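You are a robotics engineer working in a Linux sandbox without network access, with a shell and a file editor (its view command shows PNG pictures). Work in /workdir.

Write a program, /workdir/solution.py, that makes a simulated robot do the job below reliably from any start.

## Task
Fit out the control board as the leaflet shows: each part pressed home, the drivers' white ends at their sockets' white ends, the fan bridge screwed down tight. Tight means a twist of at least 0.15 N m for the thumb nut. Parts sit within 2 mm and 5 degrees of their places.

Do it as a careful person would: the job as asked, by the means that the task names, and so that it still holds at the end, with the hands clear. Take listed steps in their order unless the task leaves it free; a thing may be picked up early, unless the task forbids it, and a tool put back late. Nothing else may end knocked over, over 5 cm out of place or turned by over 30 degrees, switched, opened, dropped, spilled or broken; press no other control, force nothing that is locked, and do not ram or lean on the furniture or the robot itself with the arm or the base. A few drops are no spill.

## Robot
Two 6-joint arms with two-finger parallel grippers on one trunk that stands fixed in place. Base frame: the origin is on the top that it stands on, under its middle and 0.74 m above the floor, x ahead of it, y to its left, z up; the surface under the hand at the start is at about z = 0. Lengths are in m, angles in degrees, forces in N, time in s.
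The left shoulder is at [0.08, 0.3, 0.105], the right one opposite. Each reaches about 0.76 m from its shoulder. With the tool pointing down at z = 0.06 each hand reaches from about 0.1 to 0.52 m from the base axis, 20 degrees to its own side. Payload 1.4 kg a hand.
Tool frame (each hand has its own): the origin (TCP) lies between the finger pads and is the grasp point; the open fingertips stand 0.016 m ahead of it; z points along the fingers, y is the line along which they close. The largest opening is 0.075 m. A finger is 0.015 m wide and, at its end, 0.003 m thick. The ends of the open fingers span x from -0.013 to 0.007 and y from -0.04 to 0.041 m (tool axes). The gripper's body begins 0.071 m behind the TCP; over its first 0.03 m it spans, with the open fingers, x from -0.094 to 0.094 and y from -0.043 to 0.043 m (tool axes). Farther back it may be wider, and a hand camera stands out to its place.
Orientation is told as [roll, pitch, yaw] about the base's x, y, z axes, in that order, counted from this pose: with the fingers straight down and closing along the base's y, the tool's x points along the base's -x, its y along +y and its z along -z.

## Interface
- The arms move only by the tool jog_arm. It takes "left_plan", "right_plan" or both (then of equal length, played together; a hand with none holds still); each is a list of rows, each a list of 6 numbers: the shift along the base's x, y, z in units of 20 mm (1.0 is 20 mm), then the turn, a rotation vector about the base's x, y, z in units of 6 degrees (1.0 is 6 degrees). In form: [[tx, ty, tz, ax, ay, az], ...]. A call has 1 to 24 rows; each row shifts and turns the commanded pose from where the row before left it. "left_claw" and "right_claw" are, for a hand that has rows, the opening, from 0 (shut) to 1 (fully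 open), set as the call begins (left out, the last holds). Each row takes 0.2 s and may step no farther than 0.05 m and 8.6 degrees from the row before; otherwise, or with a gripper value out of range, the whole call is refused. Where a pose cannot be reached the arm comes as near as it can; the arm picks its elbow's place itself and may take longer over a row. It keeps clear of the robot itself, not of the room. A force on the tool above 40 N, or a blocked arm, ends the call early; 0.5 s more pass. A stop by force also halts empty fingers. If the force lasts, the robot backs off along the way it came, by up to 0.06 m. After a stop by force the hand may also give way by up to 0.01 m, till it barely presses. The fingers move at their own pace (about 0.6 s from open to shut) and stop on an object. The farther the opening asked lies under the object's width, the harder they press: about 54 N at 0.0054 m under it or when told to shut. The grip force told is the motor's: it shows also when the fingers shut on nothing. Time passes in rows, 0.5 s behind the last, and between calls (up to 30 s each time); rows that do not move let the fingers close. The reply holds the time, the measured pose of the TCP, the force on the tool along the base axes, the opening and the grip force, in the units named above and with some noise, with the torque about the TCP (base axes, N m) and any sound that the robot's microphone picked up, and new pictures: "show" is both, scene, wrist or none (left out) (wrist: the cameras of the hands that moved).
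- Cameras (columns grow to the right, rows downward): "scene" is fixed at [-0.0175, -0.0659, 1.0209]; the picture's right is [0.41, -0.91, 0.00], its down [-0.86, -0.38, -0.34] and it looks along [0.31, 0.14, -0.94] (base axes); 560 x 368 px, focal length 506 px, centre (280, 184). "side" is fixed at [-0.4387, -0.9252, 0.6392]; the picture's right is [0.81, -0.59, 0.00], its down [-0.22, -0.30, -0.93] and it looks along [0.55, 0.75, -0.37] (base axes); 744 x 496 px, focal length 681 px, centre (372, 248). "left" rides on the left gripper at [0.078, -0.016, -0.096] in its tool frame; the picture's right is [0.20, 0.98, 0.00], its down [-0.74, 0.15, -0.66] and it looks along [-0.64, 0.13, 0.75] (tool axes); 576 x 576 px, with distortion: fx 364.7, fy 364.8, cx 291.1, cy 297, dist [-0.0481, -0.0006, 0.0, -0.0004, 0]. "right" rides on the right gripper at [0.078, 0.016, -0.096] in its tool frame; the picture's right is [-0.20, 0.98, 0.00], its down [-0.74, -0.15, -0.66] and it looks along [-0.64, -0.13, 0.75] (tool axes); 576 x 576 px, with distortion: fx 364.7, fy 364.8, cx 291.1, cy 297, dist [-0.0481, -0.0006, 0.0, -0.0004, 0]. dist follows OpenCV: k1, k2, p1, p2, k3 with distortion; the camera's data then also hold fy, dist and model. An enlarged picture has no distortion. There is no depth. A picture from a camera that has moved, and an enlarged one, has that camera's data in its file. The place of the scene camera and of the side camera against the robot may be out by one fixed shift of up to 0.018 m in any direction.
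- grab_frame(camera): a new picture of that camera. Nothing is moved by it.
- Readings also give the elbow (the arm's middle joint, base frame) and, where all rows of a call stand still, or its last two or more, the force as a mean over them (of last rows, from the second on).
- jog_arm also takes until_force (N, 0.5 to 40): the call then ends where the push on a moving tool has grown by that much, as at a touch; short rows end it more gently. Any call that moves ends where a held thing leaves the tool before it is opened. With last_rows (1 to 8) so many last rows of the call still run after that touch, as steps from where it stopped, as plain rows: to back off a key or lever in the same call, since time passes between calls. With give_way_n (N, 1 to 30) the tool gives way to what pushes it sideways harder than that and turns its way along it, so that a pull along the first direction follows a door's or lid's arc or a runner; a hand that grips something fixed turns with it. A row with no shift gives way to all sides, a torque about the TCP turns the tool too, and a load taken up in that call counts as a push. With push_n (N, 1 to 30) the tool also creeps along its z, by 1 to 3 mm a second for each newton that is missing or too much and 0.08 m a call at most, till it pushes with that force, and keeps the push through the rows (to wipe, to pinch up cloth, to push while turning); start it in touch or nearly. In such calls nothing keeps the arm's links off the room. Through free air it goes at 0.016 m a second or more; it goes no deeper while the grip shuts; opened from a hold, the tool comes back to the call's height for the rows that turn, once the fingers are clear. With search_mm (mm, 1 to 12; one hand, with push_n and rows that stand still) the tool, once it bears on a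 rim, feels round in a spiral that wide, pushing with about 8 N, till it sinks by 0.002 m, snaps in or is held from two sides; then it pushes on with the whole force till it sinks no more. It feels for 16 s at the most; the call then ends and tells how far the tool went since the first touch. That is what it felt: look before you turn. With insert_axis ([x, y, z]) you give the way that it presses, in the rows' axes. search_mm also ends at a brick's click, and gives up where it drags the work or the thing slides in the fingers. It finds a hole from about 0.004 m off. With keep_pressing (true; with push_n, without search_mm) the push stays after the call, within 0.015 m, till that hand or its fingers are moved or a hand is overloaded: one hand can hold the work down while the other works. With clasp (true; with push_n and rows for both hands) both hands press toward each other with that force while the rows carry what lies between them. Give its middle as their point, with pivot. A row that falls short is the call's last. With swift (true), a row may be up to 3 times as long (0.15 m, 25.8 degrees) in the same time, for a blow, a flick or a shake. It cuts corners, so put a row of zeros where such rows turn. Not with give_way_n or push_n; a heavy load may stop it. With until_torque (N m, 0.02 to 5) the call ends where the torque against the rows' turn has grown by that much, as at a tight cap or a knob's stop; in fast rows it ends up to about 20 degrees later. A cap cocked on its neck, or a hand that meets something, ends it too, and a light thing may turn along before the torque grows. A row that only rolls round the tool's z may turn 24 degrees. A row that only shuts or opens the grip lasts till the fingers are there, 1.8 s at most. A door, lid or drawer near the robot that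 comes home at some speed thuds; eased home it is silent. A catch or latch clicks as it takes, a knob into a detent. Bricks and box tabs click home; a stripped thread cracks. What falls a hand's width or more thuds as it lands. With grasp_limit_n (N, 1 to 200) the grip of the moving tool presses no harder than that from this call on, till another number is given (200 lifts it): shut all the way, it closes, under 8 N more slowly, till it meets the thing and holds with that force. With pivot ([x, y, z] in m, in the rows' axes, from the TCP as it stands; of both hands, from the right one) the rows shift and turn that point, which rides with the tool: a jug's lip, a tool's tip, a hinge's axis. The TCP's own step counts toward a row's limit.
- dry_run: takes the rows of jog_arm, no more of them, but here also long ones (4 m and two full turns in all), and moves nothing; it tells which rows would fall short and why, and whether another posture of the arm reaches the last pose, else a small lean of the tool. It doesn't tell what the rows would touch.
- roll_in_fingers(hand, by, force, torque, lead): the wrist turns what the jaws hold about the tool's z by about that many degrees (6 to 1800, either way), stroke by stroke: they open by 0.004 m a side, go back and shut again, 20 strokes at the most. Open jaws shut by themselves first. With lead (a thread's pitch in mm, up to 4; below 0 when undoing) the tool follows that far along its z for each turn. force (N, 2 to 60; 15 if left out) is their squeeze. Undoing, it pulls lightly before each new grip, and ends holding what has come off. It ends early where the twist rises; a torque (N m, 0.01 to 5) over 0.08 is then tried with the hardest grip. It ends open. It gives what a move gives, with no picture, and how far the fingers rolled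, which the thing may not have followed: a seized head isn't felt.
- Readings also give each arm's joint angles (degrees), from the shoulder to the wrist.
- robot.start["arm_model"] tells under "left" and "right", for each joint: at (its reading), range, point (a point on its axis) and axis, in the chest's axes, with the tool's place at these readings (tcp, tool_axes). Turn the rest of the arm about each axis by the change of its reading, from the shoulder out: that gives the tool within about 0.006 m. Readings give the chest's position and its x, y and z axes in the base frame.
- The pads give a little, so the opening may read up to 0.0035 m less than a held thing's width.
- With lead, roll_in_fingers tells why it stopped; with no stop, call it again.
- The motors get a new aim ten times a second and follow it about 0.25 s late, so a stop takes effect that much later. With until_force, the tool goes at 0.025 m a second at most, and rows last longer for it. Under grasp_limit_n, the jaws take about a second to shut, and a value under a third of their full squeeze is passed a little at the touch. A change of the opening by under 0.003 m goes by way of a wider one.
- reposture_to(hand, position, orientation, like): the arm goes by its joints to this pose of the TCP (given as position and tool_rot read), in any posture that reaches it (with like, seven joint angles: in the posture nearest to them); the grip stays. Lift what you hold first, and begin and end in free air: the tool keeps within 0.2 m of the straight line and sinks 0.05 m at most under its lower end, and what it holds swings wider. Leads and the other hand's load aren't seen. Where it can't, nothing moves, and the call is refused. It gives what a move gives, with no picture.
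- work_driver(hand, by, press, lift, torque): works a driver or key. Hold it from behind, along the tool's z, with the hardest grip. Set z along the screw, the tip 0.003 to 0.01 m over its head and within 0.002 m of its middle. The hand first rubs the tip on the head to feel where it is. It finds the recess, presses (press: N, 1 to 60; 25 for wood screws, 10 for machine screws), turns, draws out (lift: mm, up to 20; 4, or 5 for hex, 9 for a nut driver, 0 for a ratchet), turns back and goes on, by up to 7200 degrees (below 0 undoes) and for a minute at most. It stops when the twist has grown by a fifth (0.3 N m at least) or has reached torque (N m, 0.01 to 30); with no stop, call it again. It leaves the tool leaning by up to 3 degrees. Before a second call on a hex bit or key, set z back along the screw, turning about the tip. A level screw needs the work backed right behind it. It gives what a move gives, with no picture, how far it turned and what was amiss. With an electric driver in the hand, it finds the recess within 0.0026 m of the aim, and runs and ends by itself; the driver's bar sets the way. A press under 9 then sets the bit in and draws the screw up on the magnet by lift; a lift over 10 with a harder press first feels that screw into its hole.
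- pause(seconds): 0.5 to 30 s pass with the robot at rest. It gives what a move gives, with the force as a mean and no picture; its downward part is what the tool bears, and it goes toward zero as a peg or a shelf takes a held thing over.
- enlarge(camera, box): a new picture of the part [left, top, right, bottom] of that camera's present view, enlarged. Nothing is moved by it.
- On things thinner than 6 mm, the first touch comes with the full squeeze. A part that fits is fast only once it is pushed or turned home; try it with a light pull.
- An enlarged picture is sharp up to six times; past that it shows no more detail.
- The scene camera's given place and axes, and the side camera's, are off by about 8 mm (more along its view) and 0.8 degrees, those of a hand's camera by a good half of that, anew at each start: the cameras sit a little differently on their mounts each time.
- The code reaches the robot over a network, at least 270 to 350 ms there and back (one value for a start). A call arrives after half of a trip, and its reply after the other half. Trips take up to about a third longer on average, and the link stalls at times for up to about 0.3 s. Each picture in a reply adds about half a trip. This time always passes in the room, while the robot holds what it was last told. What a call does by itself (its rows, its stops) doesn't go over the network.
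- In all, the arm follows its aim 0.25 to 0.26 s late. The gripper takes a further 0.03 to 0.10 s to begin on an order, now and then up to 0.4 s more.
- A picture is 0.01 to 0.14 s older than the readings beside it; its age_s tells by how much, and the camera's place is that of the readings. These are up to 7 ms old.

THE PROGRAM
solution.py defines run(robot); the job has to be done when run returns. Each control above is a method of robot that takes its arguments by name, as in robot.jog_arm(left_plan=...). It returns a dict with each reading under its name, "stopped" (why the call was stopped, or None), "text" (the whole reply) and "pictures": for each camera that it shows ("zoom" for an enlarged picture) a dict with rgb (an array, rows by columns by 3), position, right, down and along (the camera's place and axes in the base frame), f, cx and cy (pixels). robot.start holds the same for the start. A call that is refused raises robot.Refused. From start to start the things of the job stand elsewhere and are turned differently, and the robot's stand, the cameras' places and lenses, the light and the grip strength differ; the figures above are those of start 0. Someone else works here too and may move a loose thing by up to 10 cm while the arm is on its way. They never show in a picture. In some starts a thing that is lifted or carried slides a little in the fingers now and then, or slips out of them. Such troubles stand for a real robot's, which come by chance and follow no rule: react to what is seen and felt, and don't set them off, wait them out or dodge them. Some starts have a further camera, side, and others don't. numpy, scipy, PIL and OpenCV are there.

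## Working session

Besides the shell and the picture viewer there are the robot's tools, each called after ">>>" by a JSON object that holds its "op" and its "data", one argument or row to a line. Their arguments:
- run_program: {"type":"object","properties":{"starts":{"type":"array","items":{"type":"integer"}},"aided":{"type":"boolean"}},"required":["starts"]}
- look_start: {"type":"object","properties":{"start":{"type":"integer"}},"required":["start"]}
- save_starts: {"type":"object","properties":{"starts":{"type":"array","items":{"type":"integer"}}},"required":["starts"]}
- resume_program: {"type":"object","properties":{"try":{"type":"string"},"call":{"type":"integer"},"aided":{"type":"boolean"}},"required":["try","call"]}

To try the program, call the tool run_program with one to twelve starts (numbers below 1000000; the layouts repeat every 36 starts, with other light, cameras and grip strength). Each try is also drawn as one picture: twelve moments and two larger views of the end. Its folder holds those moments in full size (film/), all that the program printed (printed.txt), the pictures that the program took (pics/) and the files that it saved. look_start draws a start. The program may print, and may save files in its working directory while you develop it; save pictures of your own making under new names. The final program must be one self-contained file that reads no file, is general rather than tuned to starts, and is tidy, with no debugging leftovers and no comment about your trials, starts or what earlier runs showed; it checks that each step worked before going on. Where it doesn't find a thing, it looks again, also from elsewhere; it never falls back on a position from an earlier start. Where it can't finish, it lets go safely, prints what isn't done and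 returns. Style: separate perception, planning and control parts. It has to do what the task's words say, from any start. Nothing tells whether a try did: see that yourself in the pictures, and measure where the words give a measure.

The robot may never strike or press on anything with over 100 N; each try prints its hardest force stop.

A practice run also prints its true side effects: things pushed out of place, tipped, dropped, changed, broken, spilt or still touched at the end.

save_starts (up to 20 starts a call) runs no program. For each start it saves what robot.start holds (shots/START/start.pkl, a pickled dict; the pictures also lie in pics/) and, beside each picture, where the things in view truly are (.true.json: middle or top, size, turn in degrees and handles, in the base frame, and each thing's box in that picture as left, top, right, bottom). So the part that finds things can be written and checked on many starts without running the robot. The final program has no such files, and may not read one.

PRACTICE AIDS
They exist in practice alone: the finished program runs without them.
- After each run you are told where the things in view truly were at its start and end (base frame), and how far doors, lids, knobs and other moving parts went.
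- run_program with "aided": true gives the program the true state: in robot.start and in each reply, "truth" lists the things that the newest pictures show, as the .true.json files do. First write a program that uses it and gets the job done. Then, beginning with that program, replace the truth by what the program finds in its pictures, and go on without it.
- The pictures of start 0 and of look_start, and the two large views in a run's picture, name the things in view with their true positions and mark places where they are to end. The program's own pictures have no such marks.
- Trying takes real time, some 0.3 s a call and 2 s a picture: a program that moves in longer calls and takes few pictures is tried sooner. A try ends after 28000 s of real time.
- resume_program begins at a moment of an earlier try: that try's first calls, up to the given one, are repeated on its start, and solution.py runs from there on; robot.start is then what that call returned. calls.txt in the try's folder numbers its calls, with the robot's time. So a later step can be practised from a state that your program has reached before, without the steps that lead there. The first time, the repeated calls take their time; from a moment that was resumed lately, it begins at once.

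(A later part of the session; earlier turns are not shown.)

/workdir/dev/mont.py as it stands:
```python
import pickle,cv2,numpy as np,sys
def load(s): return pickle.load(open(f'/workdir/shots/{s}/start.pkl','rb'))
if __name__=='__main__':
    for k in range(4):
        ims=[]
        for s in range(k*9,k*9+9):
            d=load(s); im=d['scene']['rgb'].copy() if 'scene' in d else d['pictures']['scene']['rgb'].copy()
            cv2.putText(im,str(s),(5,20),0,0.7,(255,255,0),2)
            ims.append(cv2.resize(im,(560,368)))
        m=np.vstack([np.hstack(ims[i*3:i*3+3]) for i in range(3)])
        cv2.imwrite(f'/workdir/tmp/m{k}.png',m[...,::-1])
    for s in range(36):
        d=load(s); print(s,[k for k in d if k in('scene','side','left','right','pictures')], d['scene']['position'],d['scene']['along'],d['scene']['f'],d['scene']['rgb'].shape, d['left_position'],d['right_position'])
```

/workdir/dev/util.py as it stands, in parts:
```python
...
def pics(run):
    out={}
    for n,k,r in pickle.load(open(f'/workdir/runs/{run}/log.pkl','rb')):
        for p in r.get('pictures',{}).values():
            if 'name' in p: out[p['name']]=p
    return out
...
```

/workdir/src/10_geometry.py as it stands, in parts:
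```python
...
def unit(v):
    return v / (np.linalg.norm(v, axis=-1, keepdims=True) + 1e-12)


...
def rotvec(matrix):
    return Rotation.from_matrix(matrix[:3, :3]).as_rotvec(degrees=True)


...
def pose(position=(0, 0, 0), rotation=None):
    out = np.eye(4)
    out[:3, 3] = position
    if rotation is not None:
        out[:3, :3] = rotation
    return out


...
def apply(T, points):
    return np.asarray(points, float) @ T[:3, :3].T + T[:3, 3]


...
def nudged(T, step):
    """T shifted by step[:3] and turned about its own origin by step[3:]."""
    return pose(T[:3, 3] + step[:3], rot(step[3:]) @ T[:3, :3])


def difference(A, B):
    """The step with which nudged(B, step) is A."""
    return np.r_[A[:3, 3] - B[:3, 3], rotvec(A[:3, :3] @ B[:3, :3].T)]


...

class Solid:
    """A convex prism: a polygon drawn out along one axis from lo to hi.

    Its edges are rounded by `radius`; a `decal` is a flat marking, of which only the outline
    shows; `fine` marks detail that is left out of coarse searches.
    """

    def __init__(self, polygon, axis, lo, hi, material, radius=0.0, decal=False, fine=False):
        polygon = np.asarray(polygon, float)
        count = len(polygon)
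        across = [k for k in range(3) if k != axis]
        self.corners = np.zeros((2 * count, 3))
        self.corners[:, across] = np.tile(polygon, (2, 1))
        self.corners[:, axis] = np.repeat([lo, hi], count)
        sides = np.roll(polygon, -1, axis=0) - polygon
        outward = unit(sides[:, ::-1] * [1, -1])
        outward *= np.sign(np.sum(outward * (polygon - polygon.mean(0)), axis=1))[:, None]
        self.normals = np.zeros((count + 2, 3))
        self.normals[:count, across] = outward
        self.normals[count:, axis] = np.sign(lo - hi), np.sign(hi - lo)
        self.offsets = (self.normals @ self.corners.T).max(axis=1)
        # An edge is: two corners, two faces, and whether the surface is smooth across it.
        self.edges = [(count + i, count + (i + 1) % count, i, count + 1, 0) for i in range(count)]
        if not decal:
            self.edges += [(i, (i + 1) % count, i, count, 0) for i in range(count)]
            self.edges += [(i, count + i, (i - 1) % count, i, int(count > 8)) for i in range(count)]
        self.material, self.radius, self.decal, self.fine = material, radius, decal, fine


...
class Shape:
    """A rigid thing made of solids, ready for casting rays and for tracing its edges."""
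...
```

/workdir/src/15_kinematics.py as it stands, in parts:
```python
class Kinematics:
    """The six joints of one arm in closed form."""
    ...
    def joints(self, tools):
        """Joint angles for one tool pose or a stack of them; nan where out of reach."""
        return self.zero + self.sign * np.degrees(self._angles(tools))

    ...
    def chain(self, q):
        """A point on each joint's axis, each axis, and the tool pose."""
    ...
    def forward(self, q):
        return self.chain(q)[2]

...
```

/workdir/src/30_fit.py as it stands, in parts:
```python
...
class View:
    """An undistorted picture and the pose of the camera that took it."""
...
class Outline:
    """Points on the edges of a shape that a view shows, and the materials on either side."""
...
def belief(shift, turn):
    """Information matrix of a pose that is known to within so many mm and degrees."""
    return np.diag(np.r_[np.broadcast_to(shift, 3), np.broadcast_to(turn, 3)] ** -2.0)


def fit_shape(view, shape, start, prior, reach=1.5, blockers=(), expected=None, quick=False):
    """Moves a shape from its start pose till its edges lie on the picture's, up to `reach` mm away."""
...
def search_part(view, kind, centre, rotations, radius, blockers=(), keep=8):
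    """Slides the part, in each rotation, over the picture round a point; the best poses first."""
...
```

```bash
cd /workdir; cat runs/009_start3/printed.txt | head; python - <<'E'
import pickle,numpy as np
L=pickle.load(open('/workdir/runs/009_start3/log.pkl','rb'))
for n,k,r in L:
    if n=='jog_arm' and 'right_plan' in k: print(r['clock'],len(k['right_plan']),r['right_position'],r['right_tool_rot'],r['right_joint angles'],r['stopped'],[l for l in r['text'].split('\n') if ':' not in l or 'short' in l or 'note' in l][:3])
E
```

```text
2.8 10 [0.307, -0.0568, 0.1181] [11.5, -1.6, -1.6] [36.2, 15.6, 0.0, 89.1, 67.0, 82.0, 38.2] None []
4.8 4 [0.2928, -0.0237, 0.1581] [13.6, -10.2, 10.4] [43.4, 13.1, 0.0, 83.0, 68.0, 84.0, 32.6] None []
6.7 3 [0.2774, -0.0301, 0.1568] [9.0, -8.4, 18.6] [45.8, 14.5, 0.0, 80.7, 73.2, 85.8, 27.0] None []
8.5 3 [0.2419, 0.0183, 0.1687] [2.9, -10.6, 21.0] [58.0, 20.8, 0.0, 69.0, 80.0, 94.0, 36.3] None []
11.4 7 [0.3484, 0.0075, 0.1093] [10.9, -1.3, -9.3] [39.9, 31.4, 0.0, 68.7, 70.8, 83.8, 49.6] None []
13.8 6 [0.2565, 0.0092, 0.1476] [3.6, -15.4, -5.6] [57.0, 16.0, 0.0, 80.2, 73.4, 101.9, 61.0] None []
15.7 3 [0.2885, 0.0039, 0.106] [-1.8, -24.4, -5.1] [57.2, 18.9, 0.0, 86.4, 64.6, 112.3, 60.7] None []
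18.6 8 [0.32, -0.0218, 0.1101] [-2.6, 6.3, -42.8] [37.9, 28.6, 0.0, 73.6, 81.5, 84.2, 80.4] None []
20.4 3 [0.3288, -0.0087, 0.1018] [-6.8, 17.4, -54.6] [34.0, 33.4, 0.0, 71.8, 82.4, 72.9, 86.4] None []
21.9 6 [0.3294, -0.009, 0.125] [-6.9, 17.5, -54.7] [33.9, 33.6, 0.0, 66.1, 87.9, 72.9, 86.5] None ['right hand out of reach, approached as far as the arm can: row 1 (row 1: joint 4 at its end (1 is at the shoulder); short by 0.006 m and 0.0 degrees)']
23.4 13 [0.3304, -0.0082, 0.1249] [-6.7, 17.4, -55.1] [34.0, 33.6, 0.0, 66.1, 87.6, 72.8, 86.9] None ['right hand out of reach, approached as far as the arm can: row 1 (row 1: joint 4 at its end (1 is at the shoulder); short by 0.022 m and 0.0 degrees)']
24.8 6 [0.33, -0.0083, 0.1251] [-6.8, 17.4, -55.1] [34.0, 33.6, 0.0, 66.1, 87.7, 72.8, 86.9] None ['right hand out of reach, approached as far as the arm can: row 1 (row 1: joint 4 at its end (1 is at the shoulder); short by 0.01 m and 0.0 degrees)']
26.5 6 [0.3286, -0.0075, 0.126] [-6.9, 17.8, -55.2] [34.0, 33.5, 0.0, 66.1, 87.9, 72.5, 87.0] None ['right hand out of reach, approached as far as the arm can: row 1 (row 1: joint 4 at its end (1 is at the shoulder); short by 0.029 m and 0.0 degrees)']
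28.0 7 [0.3284, -0.0081, 0.1265] [-7.0, 17.8, -55.3] [34.0, 33.4, 0.0, 66.2, 87.9, 72.4, 87.0] None ['right hand out of reach, approached as far as the arm can: row 1 (row 1: joint 4 at its end (1 is at the shoulder); short by 0.021 m and 0.0 degrees)']
29.8 3 [0.3208, -0.0521, 0.1202] [-5.0, 25.4, -47.7] [26.9, 30.1, 0.0, 76.0, 86.3, 67.1, 71.0] None []
31.9 4 [0.357, -0.0292, 0.1176] [3.6, 36.2, -61.2] [22.9, 25.5, 0.0, 88.2, 66.1, 53.6, 85.3] None []
34.0 6 [0.3596, -0.0289, 0.1243] [2.2, 31.5, -44.0] [25.1, 38.8, 0.0, 63.9, 87.3, 59.9, 67.1] None ['right hand out of reach, approached as far as the arm can: row 4 (row 4: joint 4 at its end (1 is at the shoulder); short by 0.002 m and 7.0 degrees)']
35.4 6 [0.3592, -0.0282, 0.124] [2.4, 30.8, -43.4] [25.4, 38.7, 0.0, 63.6, 87.3, 60.5, 66.9] None ['right hand out of reach, approached as far as the arm can: row 1 (row 1: joint 4 at its end (1 is at the shoulder); short by 0.005 m and 7.0 degrees)']
36.9 3 [0.3603, -0.0294, 0.1208] [2.6, 31.0, -42.5] [25.2, 39.4, 0.0, 63.4, 87.4, 60.4, 65.8] None ['right hand out of reach, approached as far as the arm can: row 1 (row 1: joint 4 at its end (1 is at the shoulder); short by 0.016 m and 5.0 degrees)']
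38.4 6 [0.3601, -0.0291, 0.1227] [2.7, 31.0, -42.4] [25.2, 39.3, 0.0, 63.0, 87.7, 60.4, 65.8] None ['right hand out of reach, approached as far as the arm can: row 1 (row 1: joint 4 at its end (1 is at the shoulder); short by 0.024 m and 0.0 degrees)']
39.8 3 [0.3625, -0.0226, 0.1218] [3.0, 32.9, -43.0] [25.3, 40.7, 0.0, 62.0, 87.6, 58.4, 66.3] None ['right hand out of reach, approached as far as the arm can: row 1 (row 1: joint 4 at its end (1 is at the shoulder); short by 0.012 m and 2.0 degrees)']
41.6 3 [0.3641, 0.0208, 0.063] [-8.3, 36.0, -54.7] [29.5, 51.7, 0.0, 58.2, 84.3, 55.6, 77.1] None []
43.7 4 [0.3997, 0.0519, 0.0571] [0.9, 50.7, -52.9] [27.6, 60.8, 0.0, 50.4, 78.9, 40.0, 76.1] None []
45.6 3 [0.39, -0.0009, 0.0489] [-4.7, 51.9, -55.0] [22.4, 59.8, 0.0, 56.0, 86.4, 41.6, 65.0] None ['the right forearm leant on something, up to 9 N']
47.1 12 [0.3849, -0.0035, 0.0488] [-7.9, 51.9, -57.3] [22.4, 59.7, 0.0, 56.5, 87.9, 42.1, 65.0] None ['right hand out of reach, approached as far as the arm can: row 1 (row 1: joint 4 at its end (1 is at the shoulder); short by 0.017 m and 0.0 degrees)']
48.5 3 [0.3836, -0.0026, 0.0486] [-8.0, 51.9, -57.2] [22.6, 59.7, 0.0, 56.7, 87.8, 42.0, 65.0] None ['right hand out of reach, approached as far as the arm can: row 1 (row 1: joint 4 at its end (1 is at the shoulder); short by 0.018 m and 6.0 degrees)']
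50.0 7 [0.382, -0.0027, 0.0563] [-6.7, 51.5, -56.2] [22.7, 57.7, 0.0, 58.2, 87.2, 42.2, 65.3] None ['right hand out of reach, approached as far as the arm can: row 1 (row 1: joint 4 at its end (1 is at the shoulder); short by 0.03 m and 0.0 degrees)']
51.5 10 [0.3814, -0.0029, 0.0656] [-5.7, 51.4, -55.5] [22.7, 56.4, 0.0, 58.3, 87.7, 42.2, 65.4] None ['right hand out of reach, approached as far as the arm can: row 1 (row 1: joint 4 at its end (1 is at the shoulder); short by 0.013 m and 1.0 degrees)']
53.8 5 [0.4085, -0.0106, 0.0852] [26.0, 66.5, -50.0] [17.5, 37.7, 0.0, 99.2, 28.7, 21.7, 94.6] None []
55.6 3 [0.3996, -0.0284, 0.0893] [37.5, 69.3, -31.6] [15.5, 46.9, 0.0, 84.8, 60.3, 16.6, 64.6] None []
57.7 13 [0.4267, -0.0487, 0.0789] [14.6, 65.7, -77.6] [12.7, 28.1, 0.0, 118.2, 0.8, 28.2, 119.7] None ['right hand out of reach, approached as far as the arm can: row 4 (row 4: joint 6 at its end (1 is at the shoulder); short by 0.003 m and 3.0 degrees)']
```

View /workdir/runs/009_start3/film.png

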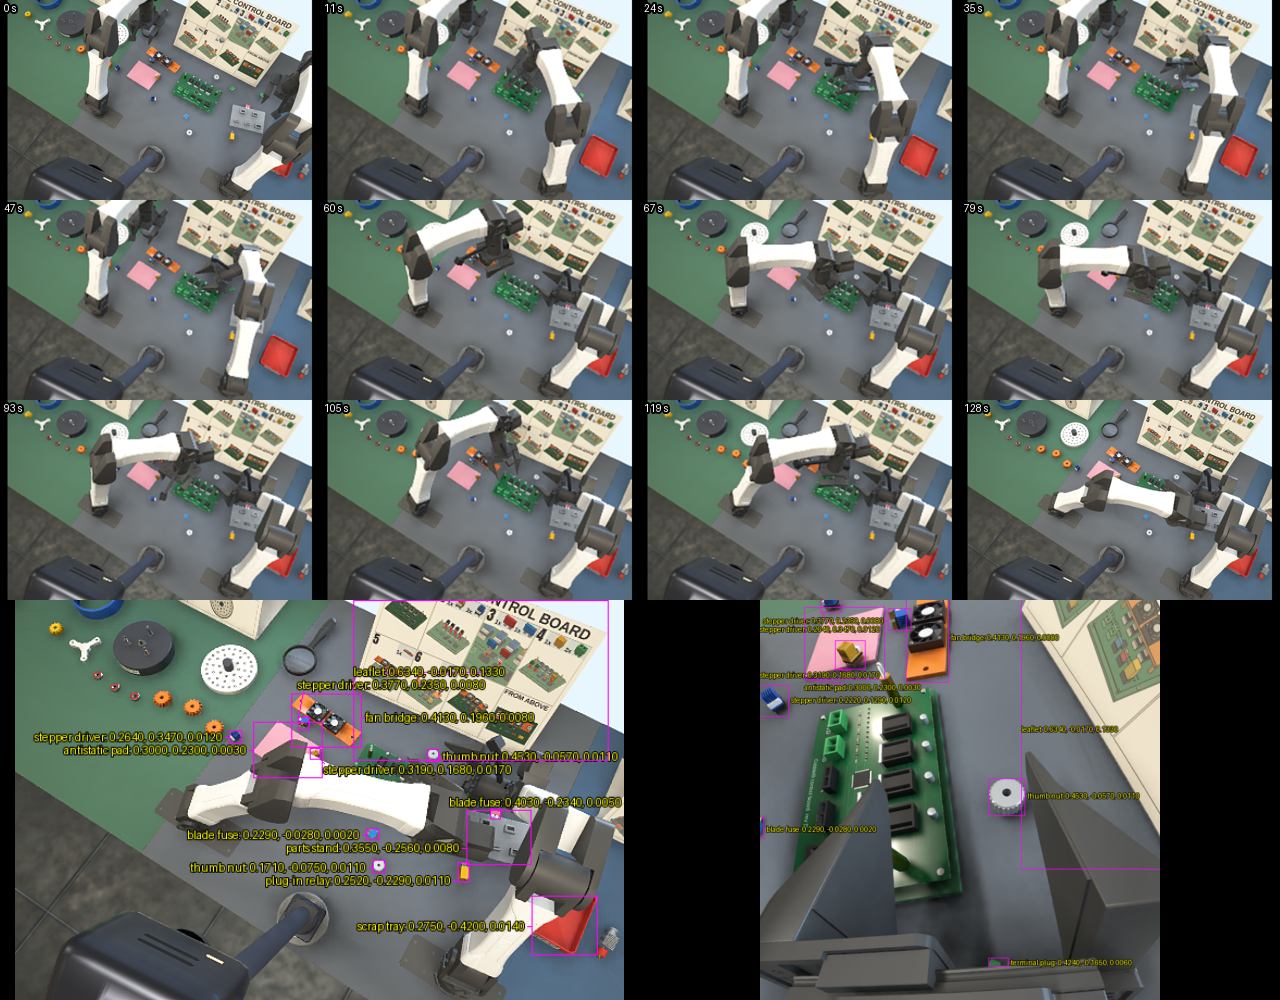

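```bash
cd /workdir; cat > dev/env.py <<'E'
import sys,pickle,time,glob
sys.path.insert(0,'/workdir/dev')
for f in sorted(glob.glob('/workdir/src/*.py')): exec(compile(open(f).read(),f,'exec'))
from util import pics
from types import SimpleNamespace as NS
def draw(view,shape,T,im=None,col=(0,255,255),blockers=()):
    im=np.clip(view.rgb[...,::-1],0,255).astype(np.uint8).copy() if im is None else im
    o=Outline(view,shape,T,3,blockers)
    for p in o.pixels: im[int(round(p[1])),int(round(p[0]))]=col
    return im
def tile(ims,c,out,sc=1):
    h=max(i.shape[0] for i in ims); w=max(i.shape[1] for i in ims); r=(len(ims)+c-1)//c
    m=np.zeros((r*h,c*w,3),np.uint8)
    for k,i in enumerate(ims): m[k//c*h:k//c*h+i.shape[0],k%c*w:k%c*w+i.shape[1]]=i
    cv2.imwrite(out,cv2.resize(m,None,fx=sc,fy=sc,interpolation=cv2.INTER_AREA))
E
cat > dev/t5.py <<'E'
exec(open('/workdir/dev/env.py').read())
B0=pose([340,0,15.6],rot(EZ*-90)); kind=NS(shape=BOARD,colour=None)
for run in sys.argv[1:]:
    out={}
    for n,p in pics(run).items():
        v=View(p); t=time.time(); c=apply(B0,BOARD.centre); fits=[]
        for dz in(0,14):
            for y in(-5,0,5):
                for T in search_part(v,kind,c+[0,0,dz],[rot(EZ*y)@B0[:3,:3]],35,keep=1):
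                    fits.append(fit_shape(v,BOARD,T,belief(20,5),reach=7,quick=True))
        f=max(fits,key=lambda f:f.evidence); f=fit_shape(v,BOARD,f.pose,belief(20,5),reach=2)
        print(run,n,np.round(difference(f.pose,B0),1),'sup %.2f'%f.support,np.round([g.evidence for g in fits]),'%.1f'%(time.time()-t),flush=True)
        out[n]=(f.pose,f.information,f.support,v.camera,p['state'])
    pickle.dump(out,open(f'/workdir/tmp/cal_{run}.pkl','wb'))
E
(python dev/t5.py 009_start0 009_start2 > tmp/o1.txt &  python dev/t5.py 009_start1 009_start3 > tmp/o2.txt; wait); head -62 tmp/o1.txt
```

```text
009_start0 right0 [-1.5 -4.1  9.8  2.5 -1.7  1.3] sup 0.75 [ -56. 1178. -533. 1101. 1120. 1120.] 4.5
009_start0 right1 [-3.2 -1.2  7.7  3.  -1.2  1.2] sup 0.80 [1459. 1455. 1459. 1401. 1398. 1398.] 3.8
009_start0 right2 [-3.2 -4.3  7.6  2.6 -0.9  1. ] sup 0.76 [1208. 1233.  770. 1178. 1176. 1174.] 4.0
009_start0 right3 [-0.2 -1.1 11.5  2.8 -1.2  1.1] sup 0.83 [1143. 1141.  338. 1099. 1106. 1106.] 3.6
009_start0 right4 [ 1.3 -7.6  9.1  2.6 -1.8  1. ] sup 0.74 [-676. -254. -397.  -59. 1278. 1264.] 3.9
009_start0 right5 [ 3.5 -5.5  9.4  2.8 -1.8  1.4] sup 0.85 [ 151. 1328. 1326. 1265. 1265. 1262.] 4.0
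009_start0 right6 [ 5.3 -9.3  7.7  2.7 -1.9  1.2] sup 0.85 [-549.  350.  -85. -717. 1243. 1244.] 3.5
009_start0 right7 [ 7.3 -5.7 10.6  3.  -2.5  1.4] sup 0.83 [-546. 1355. 1349.   48. 1291. 1287.] 3.8
009_start0 right8 [ 6.7 -3.7 11.6  3.1 -2.1  1.3] sup 0.85 [1164. 1165. 1167. 1098. 1096. 1097.] 3.1
009_start0 right9 [10.7 -6.3  9.7  3.3 -2.3  1. ] sup 0.75 [-673. -476. -248. -626. 1109.  541.] 3.7
009_start0 right10 [ 8.6 -0.7  8.8  3.7 -1.9  1.4] sup 0.82 [ -18. 1048. 1052.  987.  986.  975.] 2.8
009_start0 right11 [11.  -2.5 14.   3.5 -2.2  1. ] sup 0.83 [-508. 1055. 1024. 1005. 1006.  998.] 3.1
009_start0 right12 [ 6.9 -0.4 15.3  3.4 -1.9  1.5] sup 0.80 [-602.  929.  637. -334.  972.  973.] 3.1
009_start0 right13 [ 8.1  2.7 19.   3.3 -1.7  1.2] sup 0.87 [-284. 1341. 1336.   56. 1286. 1284.] 3.8
009_start0 right14 [13.4 -0.2 18.7  3.3 -2.2  1. ] sup 0.84 [-518. 1292. 1302. 1238. 1257. 1250.] 3.2
009_start0 right15 [ 13.2 -10.8  10.9   2.3  -3.2   0.8] sup 0.83 [-463. 1005.  304. -310.  984. -131.] 3.4
009_start0 right16 [ 10.5 -17.4   9.5   1.1  -3.5   0.8] sup 0.77 [-598. -510.  521. -580. -258.  -10.] 3.3
009_start0 right17 [-11.2   2.7  12.5   3.3  -0.    0.8] sup 0.76 [ 567. 1162.  192.  155. 1147. -207.] 3.2
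009_start0 right18 [-5.4  2.8  8.9  3.3 -0.6  0.9] sup 0.73 [1233. 1227. 1214. 1199. 1200. 1198.] 3.3
009_start0 right19 [-2.6  1.2 13.7  3.  -1.3  1. ] sup 0.76 [1041. 1056. -370. 1025. 1025. -104.] 3.0
009_start0 right20 [-4.7  5.2 11.9  3.3 -1.   1.3] sup 0.78 [  44. 1397. -439. 1361. 1357. -344.] 3.3
009_start0 right21 [-2.6  1.9  8.1  3.1 -0.9  1. ] sup 0.82 [1264. 1264. 1264. 1208. 1206. 1213.] 3.5
009_start0 right22 [-6.8  4.6  6.6  3.5 -0.5  1.3] sup 0.72 [-539. 1355. -624. 1024. 1317. -412.] 3.5
009_start0 right23 [-1.5  3.9  8.2  3.7 -0.9  1.1] sup 0.75 [-561. 1493. -422. 1415. 1430. 1419.] 4.1
009_start0 right24 [-5.2  4.9  6.9  3.4 -0.5  1.2] sup 0.75 [ 451. 1172. 1029. 1130. 1132. 1140.] 3.2
009_start0 right25 [-2.8 10.6 12.3  3.8 -0.8  1.4] sup 0.80 [1388. 1398. -360. 1346. 1338. 1338.] 3.8
009_start0 right26 [ 4.1 -1.2 10.9  2.8 -1.9  1.1] sup 0.86 [1065. 1079. 1069.  992. 1014. 1012.] 3.0
009_start0 right27 [-0.7 -0.5 11.6  2.8 -2.   1.5] sup 0.80 [ 159. 1035. 1030.  962.  966.  965.] 2.5
009_start0 right28 [ 8.1  3.9 19.3  3.1 -2.4  1.3] sup 0.88 [1236. 1236. 1232. 1168. 1167. 1172.] 3.3
009_start0 right29 [10.6 -0.3 15.3  2.6 -2.6  1.1] sup 0.85 [1015.  978.  979.  938.  925.  918.] 3.5
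009_start0 left0 [ -4.5 -13.1  13.6  -3.9   1.8   3. ] sup 0.71 [-629. 1132. 1143. -670. 1107. 1104.] 3.6
009_start0 left1 [ -8.2 -16.   10.9  -4.4   1.5   3.4] sup 0.71 [-711. -337. 1258. -658. 1219. 1221.] 3.2
009_start0 left2 [-12.2 -20.    6.8  -4.9   1.4   3.4] sup 0.73 [-624. -545. 1242. -730. -543. 1210.] 3.2
009_start0 left3 [-12.1 -20.6   7.5  -4.4   1.2   4.3] sup 0.74 [-774. -678. 1424. -747. -455. 1358.] 3.5
009_start0 left4 [ -0.7 -22.8  16.3  -3.6   0.4   4.5] sup 0.85 [-720. -682.  885. -737. -466.  830.] 3.2
009_start0 left5 [ -6.2 -16.1  11.9  -3.3   1.    4.2] sup 0.78 [-751. -694. 1422. -798. -630. 1357.] 4.0
009_start0 left6 [ 3.5 -9.8 14.5 -3.3  1.1  4.4] sup 0.82 [-645. 1639. 1637. -687. 1595. 1593.] 3.2
009_start0 left7 [ 0.5 -8.1 10.6 -3.1  2.   4. ] sup 0.82 [-571. 1601. 1601. -725. 1572. 1568.] 3.3
009_start0 left8 [-3.1 -9.6  7.8 -3.1  2.   3.6] sup 0.84 [-306.  905.  907. -357.  868.  870.] 2.6
009_start0 left9 [ 7.5 -5.6 10.8 -2.2  1.8  3.9] sup 0.83 [-663. 1401. 1406. -745. 1372. 1374.] 3.3
009_start0 left10 [ 9.6 -5.6 11.7 -2.4  1.7  3.7] sup 0.81 [-640. 1387. 1392. -753. 1367. 1372.] 3.5
009_start0 left11 [11.  -9.8 15.7 -3.1  1.3  3.6] sup 0.81 [-680. 1641. 1651. -562. 1617. 1620.] 4.2
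009_start0 left12 [15.  -6.1 12.6 -2.6  1.5  4. ] sup 0.78 [-633. 1435. 1535. -654. 1492. 1502.] 4.3
009_start0 left13 [ 9.8 -9.3 11.4 -2.7  1.1  4.3] sup 0.83 [-586. 1453. 1526. -647. 1464. 1460.] 4.1
009_start0 left14 [  7.5 -10.8  10.8  -2.7   1.3   4.1] sup 0.85 [-583. 1320. 1320. -360. 1257. 1256.] 3.3
009_start0 left15 [ 8.6 -5.9  8.4 -2.2  1.8  4.2] sup 0.83 [-270.  752.  757.  -90.  718.  716.] 3.4
009_start0 left16 [ 11.7 -12.2  14.8  -3.4   0.9   4.1] sup 0.83 [-711. 1319. 1316. -426. 1249. 1249.] 4.4
009_start0 left17 [ 10.8 -12.2  16.   -3.8   0.9   4.2] sup 0.79 [-749. 1074. 1074. -610. 1012. 1006.] 4.1
009_start0 left18 [ 20.2 -17.3  18.1  -3.5   0.3   4.7] sup 0.84 [-183.  750.  676.   38.  624.  626.] 3.5
009_start0 left19 [ 10.2 -14.   11.8  -3.1   0.3   4.6] sup 0.86 [-664. 1411. 1408. -390. 1319. 1317.] 4.1
009_start0 left20 [ 11.6 -16.2  12.9  -3.1   0.    4.5] sup 0.84 [-535.  828. 1367. -446. 1312. 1315.] 4.4
009_start0 left21 [  5.4 -16.8  11.7  -4.2   0.3   4.3] sup 0.87 [-540. 1238. 1238. -332. 1151. 1141.] 4.7
009_start0 left22 [21.  -9.1  9.4 -1.5  0.7  4.8] sup 0.74 [-704. -375. 1113. -686.  134. 1085.] 4.5
009_start0 left23 [14.4 -2.4  5.8 -1.   2.   3.9] sup 0.70 [-636.  973.  973. -646.  494.  960.] 3.7
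009_start0 left24 [ -1.1 -20.5  19.6  -1.7   1.6   4.5] sup 0.81 [-693. -593.  221. -648.  638.  997.] 3.9
009_start0 left25 [-10.1 -30.2  15.2  -3.6   1.2   4.2] sup 0.88 [-495. -411. -216. -394. 1475. 1481.] 5.0
009_start0 left26 [  1.8 -28.4  17.7  -2.4   1.    4.9] sup 0.87 [-568. -442. -578. -525.  736.  364.] 4.4
009_start0 left27 [-2.4 -1.3 13.9 -3.4  0.1  4.4] sup 0.49 [-796. -637. -429. -757. -547.  214.] 4.1
009_start0 left28 [-2.8 -5.2 18.4 -3.4  1.4  4. ] sup 0.55 [-625. -549. -399. -692. -327.  308.] 4.5
009_start0 left29 [  7.2 -11.6 -13.7  -4.   -1.6   2.7] sup 0.21 [-788. -632. -567. -771. -615. -553.] 3.4
009_start0 sceneb [-15.7 -34.3   1.8  -0.6   0.5   0. ] sup 0.17 [-974. -790. -997. -963. -766. -966.] 2.7
009_start2 right0 [ 13.3 -39.3 -14.9  -5.2   3.2   4.6] sup 0.86 [-954. -310. 1679. -888. -737. -115.] 4.1
```

```bash
cd /workdir; cat > dev/t6.py <<'E'
exec(open('/workdir/dev/env.py').read())
from scipy.optimize import least_squares
np.set_printoptions(precision=2,suppress=True,linewidth=190)
from mont import load
def data(run):
    L=pickle.load(open(f'/workdir/runs/{run}/log.pkl','rb')); st=L[0][2]
    C=pickle.load(open(f'/workdir/tmp/cal_{run}.pkl','rb')); out={}
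    for h in('left','right'):
        kin=Kinematics(st['arm_model'][h],np.array(st['chest position']))
        tool=lambda s: pose(np.array(s[h+'_position'])*1000,Rotation.from_euler('xyz',s[h+'_tool_rot'],degrees=True).as_matrix()@np.diag([-1.,1,-1]))
        M=[inv(tool(s))@cam for n,(T,I,sup,cam,s) in C.items() if n.startswith(h)]
        mount=nudged(M[0],np.median([difference(m,M[0]) for m in M],0))
        rows=[]; prev=None
        for n,(T,I,sup,cam,s) in C.items():
            if not n.startswith(h): continue
            q=kin.joints(cam@inv(mount))
            if sup>.68 and prev is not None: rows.append((q,inv(cam)@T,np.sign(q-prev),n,s))
            prev=q
        out[h]=(kin,mount,rows)
    return out
def torques(kin,q):
    P,A,T=kin.chain(q)
    masses=[((P[1]+P[2])/2,1.4,2),((P[2]+P[3])/2,1.0,3),(P[4],.4,4),(P[5],.35,5),(apply(T,[-35,0,-85]),.7,6)]
    return np.array([sum(A[j]@np.cross(c-P[j],[0,0,-9.81*m])/1000 for c,m,k in masses if j<k) for j in range(6)])
def fit(D,terms,verbose=True):
    n={'off':6,'mount':6,'sag':6,'gsign':6,'msign':6,'base':6,'gain':6,'len':3}
    sig={'off':3,'mount':[3,3,3,.5,.5,.5],'sag':2,'gsign':1,'msign':1,'base':[2,2,2,.3,.3,.01],'gain':2,'len':2}
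    def unpack(x,k):
        i=3+k*sum(n[t] for t in terms); d={t:np.zeros(n[t]) for t in n}
        for t in terms: d[t]=x[i:i+n[t]]; i+=n[t]
        return d
    pre={h:[torques(D[h][0],r[0]) for r in D[h][2]] for h in D}
    def res(x,raw=False):
        B=pose([x[0],x[1],15.6],rot(EZ*x[2])); out=[]; pri=[]
        for k,h in enumerate(D):
            kin,mount,rows=D[h]; d=unpack(x,k)
            for (q,m,sg,_,_),tau in zip(rows,pre[h]):
                qq=q+d['off']+d['sag']*tau+d['gsign']*np.tanh(tau/.03)+d['msign']*sg+d['gain']*(q-[0,20,90,40,90,0])/100
                T=kin.forward(qq); Bs=pose(kin.base)
                T=nudged(Bs,d['base'])@inv(Bs)@T
                out.append(difference(T@nudged(mount,d['mount'])@m,B))
            pri+=[d[t]/np.array(sig[t]) for t in terms]
        out=np.array(out)
        return out if raw else np.r_[(out/[1,1,1,.25,.25,.25]).ravel(),np.concatenate(pri)]
    x0=np.r_[340,0,-90,np.zeros(len(D)*sum(n[t] for t in terms))]
    r=least_squares(res,x0,loss='soft_l1',f_scale=1.5,max_nfev=12); e=res(r.x,True)
    print(terms,'rms',np.sqrt((e**2).mean(0)),'board',r.x[:3])
    if verbose:
        for k,h in enumerate(D):
            for t in terms: print('   ',h,t,unpack(r.x,k)[t])
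    return e
if __name__=='__main__':
  for run in ['009_start0','009_start1','009_start2']:
    D=data(run); print(run,[len(D[h][2]) for h in D])
    fit(D,['off','mount'],False); fit(D,['off','mount','sag'],False); fit(D,['off','mount','sag','gsign','msign']); fit(D,['off','mount','sag','gsign','msign','gain','base'])
E
time python dev/t6.py
```

```text
009_start0 [26, 29]
['off', 'mount'] rms [2.42 3.08 2.49 0.26 0.36 0.22] board [339.23  -4.26 -89.27]
['off', 'mount', 'sag'] rms [5.06 4.91 3.91 0.7  0.54 1.06] board [339.77  -0.89 -89.52]
['off', 'mount', 'sag', 'gsign', 'msign'] rms [4.91 4.34 3.38 0.65 0.65 1.21] board [339.87  -0.77 -89.37]
    left off [ 0.   -0.13  0.2  -0.22  2.41 -0.97]
    left mount [-1.3  -0.06  0.18 -0.59 -1.12  1.38]
    left sag [ 0.    0.06  0.37 -0.37  0.06 -0.  ]
    left gsign [ 0.   -0.13  0.19  0.36  0.06 -0.04]
    left msign [-0.2  -0.16 -0.23 -0.11  0.29 -0.03]
    right off [ 0.76  1.26 -0.24  0.81  0.66  0.68]
    right mount [-1.1  -0.05 -0.01 -0.02 -0.93  0.45]
    right sag [ 0.    0.09 -0.23  0.7  -0.01  0.  ]
    right gsign [-0.    1.24 -0.24  0.84 -0.21  0.02]
    right msign [-0.26 -0.28 -0.02 -0.04 -0.09 -0.12]
['off', 'mount', 'sag', 'gsign', 'msign', 'gain', 'base'] rms [5.04 4.61 3.03 0.54 0.48 0.7 ] board [339.8   -0.59 -88.37]
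    left off [ 0.21 -0.13  0.15 -0.29  1.33 -1.76]
    left mount [-0.51 -0.    0.11 -0.5  -0.94  1.86]
    left sag [-0.    0.05  0.45 -0.22  0.06 -0.  ]
    left gsign [-0.   -0.13  0.15  0.02  0.12 -0.  ]
    left msign [-0.13 -0.15 -0.1  -0.04  0.15 -0.03]
    left gain [ 0.08  0.11 -0.03 -0.07  0.01  0.36]
    left base [ 0.02  0.21 -0.09  0.93 -1.08  0.02]
    right off [ 0.62  0.66 -0.13  0.73  0.24  0.11]
    right mount [-0.61 -0.05 -0.07  0.03 -0.88  0.04]
    right sag [ 0.    0.14 -0.2   0.46 -0.02  0.  ]
    right gsign [-0.    0.65 -0.13  0.72 -0.22  0.01]
    right msign [-0.25 -0.29 -0.04 -0.09 -0.08 -0.12]
    right gain [ 0.15 -0.41  0.33  0.16  0.08  0.08]
    right base [ 0.18  0.38  0.18 -0.76 -0.02 -0.  ]
009_start1 [25, 23]
['off', 'mount'] rms [3.26 1.82 2.26 0.42 0.85 0.26] board [341.82  -1.38 -88.21]
['off', 'mount', 'sag'] rms [3.07 1.51 1.87 0.58 0.99 1.86] board [342.61  -1.51 -87.14]
['off', 'mount', 'sag', 'gsign', 'msign'] rms [3.02 2.94 3.18 0.44 1.18 1.54] board [340.71  -0.75 -89.23]
    left off [-1.66 -0.87  0.21  0.4  -1.04  1.42]
    left mount [ 0.07 -0.31 -0.13  0.92 -0.02 -0.75]
    left sag [-0.   -0.06  0.51 -0.06  0.04  0.  ]
    left gsign [ 0.   -0.86  0.21  0.4   0.19  0.04]
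    left msign [-0.05  0.11 -0.13 -0.08  0.02  0.05]
    right off [ 2.49 -0.01 -0.03 -0.67 -0.45  1.49]
    right mount [-0.08  0.28  0.16  0.23  0.35  0.84]
    right sag [-0.   -0.03 -0.21 -0.18  0.14  0.  ]
    right gsign [-0.   -0.01 -0.03 -0.29  0.54  0.05]
    right msign [-0.15  0.18  0.2  -0.06 -0.01 -0.55]
['off', 'mount', 'sag', 'gsign', 'msign', 'gain', 'base'] rms [3.14 2.01 1.73 0.43 0.68 0.66] board [341.11  -0.74 -88.42]
    left off [-1.19 -1.03  0.24  0.24 -1.12  1.86]
    left mount [ 0.14 -0.71 -0.13  1.06 -0.01 -0.35]
    left sag [-0.    0.08  0.6  -0.01  0.08  0.  ]
    left gsign [-0.   -1.02  0.24  0.24  0.22  0.08]
    left msign [-0.08  0.01 -0.06 -0.08 -0.04  0.05]
    left gain [-0.09  0.66 -0.59  0.12 -0.09 -0.04]
    left base [-0.44  0.33 -0.02 -0.79 -0.57  1.02]
    right off [ 1.95 -0.19  0.   -1.17 -0.31  2.61]
    right mount [0.02 0.63 0.25 0.11 0.4  1.21]
    right sag [-0.   -0.05 -0.12 -0.26  0.12  0.  ]
    right gsign [-0.   -0.18  0.   -0.29  0.2   0.1 ]
    right msign [-0.02  0.18  0.16 -0.08  0.03 -0.93]
    right gain [ 0.91  0.12 -0.04 -0.39 -0.11 -0.56]
    right base [-0.66  0.4  -0.28 -0.77 -0.8   0.1 ]
009_start2 [27, 5]
['off', 'mount'] rms [1.06 1.19 1.48 0.23 0.69 0.17] board [351.71  -4.56 -89.01]
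['off', 'mount', 'sag'] rms [11.63  9.86  7.03  1.37  1.27  1.76] board [340.03  -0.14 -89.45]
['off', 'mount', 'sag', 'gsign', 'msign'] rms [11.46  6.77  5.3   1.34  0.84  1.64] board [340.12  -0.32 -88.91]
    left off [-0.1  -0.43  0.13  0.06  1.36 -1.05]
    left mount [-0.01  0.13 -0.   -0.58 -0.24  0.76]
    left sag [-0.   -0.05  0.34 -0.11  0.07 -0.  ]
    left gsign [ 0.   -0.43  0.13  0.02  0.14 -0.1 ]
    left msign [-0.09 -0.02 -0.08  0.01 -0.06 -0.05]
    right off [ 0.35 -0.01 -0.08 -0.27 -0.37  0.17]
    right mount [-0.06  0.02  0.05  0.13 -0.2   0.12]
    right sag [-0.    0.05 -0.41 -0.06 -0.01 -0.  ]
    right gsign [ 0.   -0.01 -0.08 -0.24 -0.12 -0.02]
    right msign [-0.21  0.04 -0.09 -0.09  0.25 -0.13]
['off', 'mount', 'sag', 'gsign', 'msign', 'gain', 'base'] rms [11.22  6.71  5.22  1.32  0.67  1.61] board [340.11  -0.31 -88.93]
    left off [-0.08 -0.41  0.13 -0.03  1.13 -1.  ]
    left mount [-0.01  0.13  0.02 -0.55 -0.24  0.72]
    left sag [ 0.   -0.04  0.38 -0.13  0.07 -0.  ]
    left gsign [ 0.   -0.41  0.13 -0.06  0.14 -0.08]
    left msign [-0.09 -0.   -0.08  0.02 -0.06 -0.05]
    left gain [-0.01  0.25 -0.19  0.03 -0.06 -0.02]
    left base [-0.06  0.25 -0.05  0.2  -0.69  0.  ]
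    right off [ 0.35 -0.01 -0.08 -0.26 -0.37  0.17]
    right mount [-0.06  0.01  0.04  0.12 -0.19  0.12]
    right sag [ 0.    0.05 -0.41 -0.06 -0.01 -0.  ]
    right gsign [ 0.   -0.01 -0.08 -0.24 -0.12 -0.02]
    right msign [-0.2   0.04 -0.09 -0.08  0.25 -0.13]
    right gain [ 0.16  0.01  0.   -0.08  0.02 -0.14]
    right base [-0.06  0.05 -0.04  0.08  0.08  0.01]
real	1m27.563s
user	1m27.001s
sys	0m0.253s
```

```bash
cd /workdir; python - <<'E'
s=open('dev/t6.py').read()
a=s.index("    r=least_squares"); b=s.index("    if verbose")
s=s[:a]+'''    x=x0.copy(); N=6*sum(len(D[h][2]) for h in D)
    for it in range(6):
        r0=res(x)
        if it in(0,2): J=np.array([(res(x+1e-3*e)-r0)/1e-3 for e in np.eye(len(x))]).T
        w=np.ones(len(r0)); 
        if it>1: w[:N]=np.repeat(1/(1+(r0[:N].reshape(-1,6)**2).mean(1)/2),6)
        x=x-np.linalg.solve(J.T@(J*w[:,None]),J.T@(w*r0))
    r=NS(x=x); e=res(x,True)
    print(terms,'rms',np.sqrt((e**2).mean(0)),'med',np.median(abs(e),0),'board',r.x[:3])
'''+s[b:]
open('dev/t6.py','w').write(s)
E
time python dev/t6.py
```

```text
009_start0 [26, 29]
['off', 'mount'] rms [1.24 1.34 1.17 0.22 0.3  0.2 ] med [0.95 1.   0.72 0.16 0.13 0.15] board [338.   -17.01 -90.64]
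['off', 'mount', 'sag'] rms [1.07 1.16 0.99 0.2  0.25 0.19] med [0.63 0.85 0.48 0.13 0.12 0.14] board [339.85 -15.6  -90.46]
['off', 'mount', 'sag', 'gsign', 'msign'] rms [0.76 0.77 0.95 0.18 0.2  0.13] med [0.42 0.39 0.6  0.13 0.1  0.07] board [340.63 -15.69 -90.42]
    left off [ 1.05  0.9  -1.8   1.49  2.11 -3.91]
    left mount [-11.85  -1.52  10.17  -0.43  -0.32   0.29]
    left sag [ 0.   -0.01  0.23  0.23 -0.26 -0.01]
    left gsign [ 0.    0.1  -0.2   0.21  0.06 -0.09]
    left msign [-0.18 -0.06 -0.04 -0.04 -0.05 -0.04]
    right off [-0.54  1.24 -4.56  2.62  0.88  0.91]
    right mount [-5.6  -1.25  4.78 -0.13 -0.54  0.06]
    right sag [ 0.    0.    0.85  0.08 -0.15 -0.01]
    right gsign [ 0.    0.14 -0.51  0.26  0.04 -0.08]
    right msign [-0.19 -0.09 -0.02  0.02 -0.04 -0.12]
['off', 'mount', 'sag', 'gsign', 'msign', 'gain', 'base'] rms [0.33 0.29 0.25 0.08 0.09 0.05] med [0.14 0.19 0.18 0.05 0.07 0.03] board [336.88 -16.78 -90.63]
    left off [ 1.27 -0.17  0.48  0.98  1.65 -3.97]
    left mount [-11.66  -1.17   7.87  -0.38  -0.28   0.27]
    left sag [ 0.    0.04 -0.02  0.36  0.45 -0.  ]
    left gsign [ 0.   -0.02  0.05  0.14  0.07 -0.04]
    left msign [-0.15 -0.05 -0.01 -0.01 -0.03 -0.06]
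    left gain [-0.38 -0.13  0.07  0.34  0.43  0.  ]
    left base [-0.09 -2.92 -1.38  0.34 -0.45 -0.  ]
    right off [-0.8  -0.14  0.16  1.71  0.12  0.94]
    right mount [-5.68 -1.48  3.14 -0.16 -0.55  0.07]
    right sag [0.   0.06 0.19 0.48 0.28 0.01]
    right gsign [ 0.   -0.02  0.02  0.26  0.06  0.07]
    right msign [-0.16 -0.05  0.   -0.02 -0.05 -0.05]
    right gain [-0.05 -0.34 -0.11  0.58  0.07  0.02]
    right base [ 0.09  2.92 -0.52 -0.55 -0.76 -0.  ]
009_start1 [25, 23]
['off', 'mount'] rms [0.92 0.89 0.82 0.15 0.16 0.19] med [0.74 0.65 0.49 0.09 0.11 0.15] board [355.32  -6.53 -88.13]
['off', 'mount', 'sag'] rms [0.81 0.79 0.69 0.14 0.13 0.19] med [0.67 0.58 0.55 0.09 0.1  0.15] board [354.6   -6.99 -88.24]
['off', 'mount', 'sag', 'gsign', 'msign'] rms [0.55 0.45 0.69 0.12 0.12 0.12] med [0.37 0.35 0.52 0.08 0.08 0.07] board [354.87  -7.22 -88.22]
    left off [-2.76 -0.33 -0.55  0.51 -1.44  2.23]
    left mount [ 0.74 -3.2  -0.01  0.43  0.08  0.12]
    left sag [ 0.    0.04  0.25  0.27 -0.71 -0.  ]
    left gsign [ 0.   -0.04 -0.06 -0.02  0.14  0.06]
    left msign [-0.14 -0.01 -0.05 -0.03 -0.07  0.03]
    right off [ 1.27 -0.48 -2.25 -3.02  0.73  2.31]
    right mount [ 1.76  1.94 -4.51  0.24  0.27 -0.04]
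    right sag [ 0.    0.09  0.41  0.22 -0.46  0.03]
    right gsign [ 0.   -0.05 -0.25 -0.1   0.13  0.19]
    right msign [-0.11 -0.07 -0.1  -0.03 -0.03 -0.01]
['off', 'mount', 'sag', 'gsign', 'msign', 'gain', 'base'] rms [0.29 0.28 0.28 0.07 0.08 0.05] med [0.18 0.16 0.2  0.05 0.05 0.03] board [352.25  -7.09 -88.14]
    left off [-2.6  -0.3   0.5  -0.07 -1.92  2.61]
    left mount [ 0.66 -2.8  -0.98  0.44  0.06  0.09]
    left sag [ 0.    0.04  0.13  0.44 -0.29  0.  ]
    left gsign [ 0.   -0.03  0.06  0.09  0.08  0.05]
    left msign [-0.15 -0.03 -0.02 -0.03 -0.07 -0.01]
    left gain [ 0.2   0.03 -0.33  0.42 -0.   -0.01]
    left base [ 0.17  1.33 -0.41  0.26 -0.63  0.  ]
    right off [ 1.4  -0.2  -0.68 -3.08  0.34  2.53]
    right mount [ 1.88  1.79 -4.35  0.24  0.26 -0.02]
    right sag [0.   0.05 0.12 0.13 0.11 0.03]
    right gsign [ 0.   -0.02 -0.08  0.04  0.09  0.14]
    right msign [-0.13 -0.03 -0.03 -0.   -0.05 -0.05]
    right gain [ 0.25 -0.18 -0.42 -0.61  0.24 -0.  ]
    right base [-0.17 -1.33  0.43 -0.21 -0.47  0.  ]
009_start2 [27, 5]
['off', 'mount'] rms [0.78 0.91 0.55 0.15 0.16 0.16] med [0.59 0.7  0.28 0.1  0.11 0.16] board [366.25   7.09 -86.63]
['off', 'mount', 'sag'] rms [0.77 0.84 0.56 0.14 0.16 0.16] med [0.54 0.73 0.32 0.1  0.11 0.16] board [365.9    7.07 -86.66]
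['off', 'mount', 'sag', 'gsign', 'msign'] rms [0.36 0.38 0.41 0.1  0.12 0.06] med [0.22 0.23 0.28 0.07 0.08 0.03] board [364.53   4.67 -87.03]
    left off [-2.95  0.04 -0.03 -0.06  1.56 -2.17]
    left mount [-2.67  0.77  3.31 -0.32 -0.14  0.04]
    left sag [ 0.    0.01  0.01  0.3  -0.5  -0.  ]
    left gsign [ 0.    0.   -0.   -0.04  0.15 -0.05]
    left msign [-0.16 -0.04 -0.01 -0.01 -0.09 -0.01]
    right off [ 1.94 -1.51 -0.8  -6.12 -1.14  4.47]
    right mount [-1.04  6.21  4.92 -0.22 -0.16 -0.25]
    right sag [ 0.    0.15  0.24 -0.22 -2.21  0.01]
    right gsign [ 0.   -0.17 -0.09  0.21  0.14  0.07]
    right msign [-0.19 -0.27 -0.14 -0.15 -0.31 -0.07]
['off', 'mount', 'sag', 'gsign', 'msign', 'gain', 'base'] rms [0.29 0.25 0.23 0.06 0.1  0.04] med [0.19 0.2  0.15 0.05 0.06 0.01] board [364.9    5.52 -86.69]
    left off [-3.18 -0.51  0.62 -0.02  1.35 -2.02]
    left mount [-2.62  1.09  3.14 -0.29 -0.11  0.01]
    left sag [ 0.    0.09 -0.11  0.36 -0.18  0.01]
    left gsign [ 0.   -0.06  0.07 -0.05  0.13  0.07]
    left msign [-0.16 -0.05 -0.02 -0.02 -0.07 -0.04]
    left gain [ 0.11 -0.6   0.32  0.18 -0.    0.  ]
    left base [ 0.25 -0.42 -0.94  0.11 -0.33  0.  ]
    right off [ 2.62 -0.88  0.07 -5.31 -1.37  4.08]
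    right mount [-1.5   5.1   2.82  0.14 -0.19 -0.2 ]
    right sag [ 0.    0.08  0.08 -0.65 -1.21 -0.02]
    right gsign [ 0.   -0.1   0.01 -0.18  0.05 -0.18]
    right msign [-0.1  -0.18 -0.1  -0.09 -0.31 -0.04]
    right gain [-1.57  0.    0.08 -1.33  1.12  0.11]
    right base [-0.25  0.42 -0.45 -0.11 -0.12  0.  ]
real	0m27.386s
user	0m26.747s
sys	0m0.218s
```

```bash
cd /workdir
python - <<'E'
s=open('/workdir/src/10_geometry.py').read()
a=s.index("class Solid:"); b=s.index("        # An edge is:")
s=s[:a]+'''class Solid:
    """A convex prism: a polygon drawn out along one axis from lo to hi, where it may end smaller.

    Its edges are rounded by `radius`; a `decal` is a flat marking, of which only the outline
    shows; `fine` marks detail that is left out of coarse searches.
    """

    def __init__(self, polygon, axis, lo, hi, material, radius=0.0, decal=False, fine=False, ending=None):
        count = len(polygon)
        self.corners = np.zeros((2 * count, 3))
        self.corners[:, [k for k in range(3) if k != axis]] = np.r_[polygon, polygon if ending is None else ending]
        self.corners[:, axis] = np.repeat([lo, hi], count)
        first, last = self.corners[:count], self.corners[count:]
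        sides = unit(np.cross(np.roll(first, -1, axis=0) - first, last - first))
        sides *= np.sign(np.sum(sides * (first - self.corners.mean(0)), axis=1))[:, None]
        self.normals = np.r_[sides, np.outer([-1, 1], np.eye(3)[axis] * np.sign(hi - lo))]
        self.offsets = (self.normals @ self.corners.T).max(axis=1)
'''+s[b:]
open('/workdir/src/10_geometry.py','w').write(s)
s=open('/workdir/dev/t6.py').read()
s=s.replace("    return e\n","    return e,{h:unpack(r.x,k) for k,h in enumerate(D)},r.x[:3]\n")
open('/workdir/dev/t6.py','w').write(s)
E
cat > dev/t7.py <<'E'
exec(open('/workdir/dev/t6.py').read().split("if __name__")[0])
out={}
for run in ['009_start0','009_start1','009_start2']:
    D=data(run); e,par,b=fit(D,['off','mount','sag','gsign','msign','gain','base'],False)
    out[run]={h:(D[h][0].__dict__,D[h][1],par[h]) for h in D}
pickle.dump(out,open('tmp/calib.pkl','wb'))
for h in D: print(h,D[h][1],rotvec(D[h][1]))
E
python dev/t7.py
cat > dev/t8.py <<'E'
exec(open('/workdir/dev/env.py').read())
C=pickle.load(open('tmp/calib.pkl','rb'))
FINGER=[(16,-8,5.5,2.3),(3,-18,6,3.6),(-10,-30,6.5,6),(-27,-45,7,12),(-47,-76,7,19),(-52,-94,7,22),(-69,-94,7,22)]
def hand(gap):
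    S=[]
    for sg in(-1,1):
        sec=lambda z,b,f,t:[(b,sg*gap/2),(f,sg*gap/2),(f,sg*(gap/2+t)),(b,sg*(gap/2+t))]
        S+=[Solid(sec(*a),2,a[0],b[0],'black',ending=sec(*b)) for a,b in zip(FINGER[:-1],FINGER[1:])]
    return Shape(S)
if __name__=='__main__':
  ims=[]
  for run,cal,names in(('006_start0','009_start0',['left0.0','left0.3','left1.0','right0.0','right0.3','right1.0']),('009_start1','009_start1',['left3','right3']),('009_start2','009_start2',['right3'])):
    P=pics(run)
    for n in names:
        h=P[n]['cam']; _,mount,par=C[cal][h]
        v=View(P[n],nudged(mount,par['mount'])); v.rgb=255*(v.rgb/255)**.6
        ims.append(draw(v,hand(P[n]['state'][h+'_finger_gap']*1000),np.eye(4)))
  tile(ims,3,'tmp/a.png',.85)
E
python dev/t8.py
```

```text
['off', 'mount', 'sag', 'gsign', 'msign', 'gain', 'base'] rms [0.33 0.29 0.25 0.08 0.09 0.05] med [0.14 0.19 0.18 0.05 0.07 0.03] board [336.88 -16.78 -90.63]
['off', 'mount', 'sag', 'gsign', 'msign', 'gain', 'base'] rms [0.29 0.28 0.28 0.07 0.08 0.05] med [0.18 0.16 0.2  0.05 0.05 0.03] board [352.25  -7.09 -88.14]
['off', 'mount', 'sag', 'gsign', 'msign', 'gain', 'base'] rms [0.29 0.25 0.23 0.06 0.1  0.04] med [0.19 0.2  0.15 0.05 0.06 0.01] board [364.9    5.52 -86.69]
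left [[  0.2   -0.74  -0.64  78.28]
 [  0.98   0.15   0.13 -16.1 ]
 [ -0.    -0.66   0.75 -96.42]
 [  0.     0.     0.     1.  ]] [-34.33 -27.94  74.75]
right [[ -0.2   -0.74  -0.64  78.16]
 [  0.98  -0.15  -0.13  15.79]
 [  0.    -0.66   0.75 -96.39]
 [  0.     0.     0.     1.  ]] [-29.52 -36.31  96.82]
```

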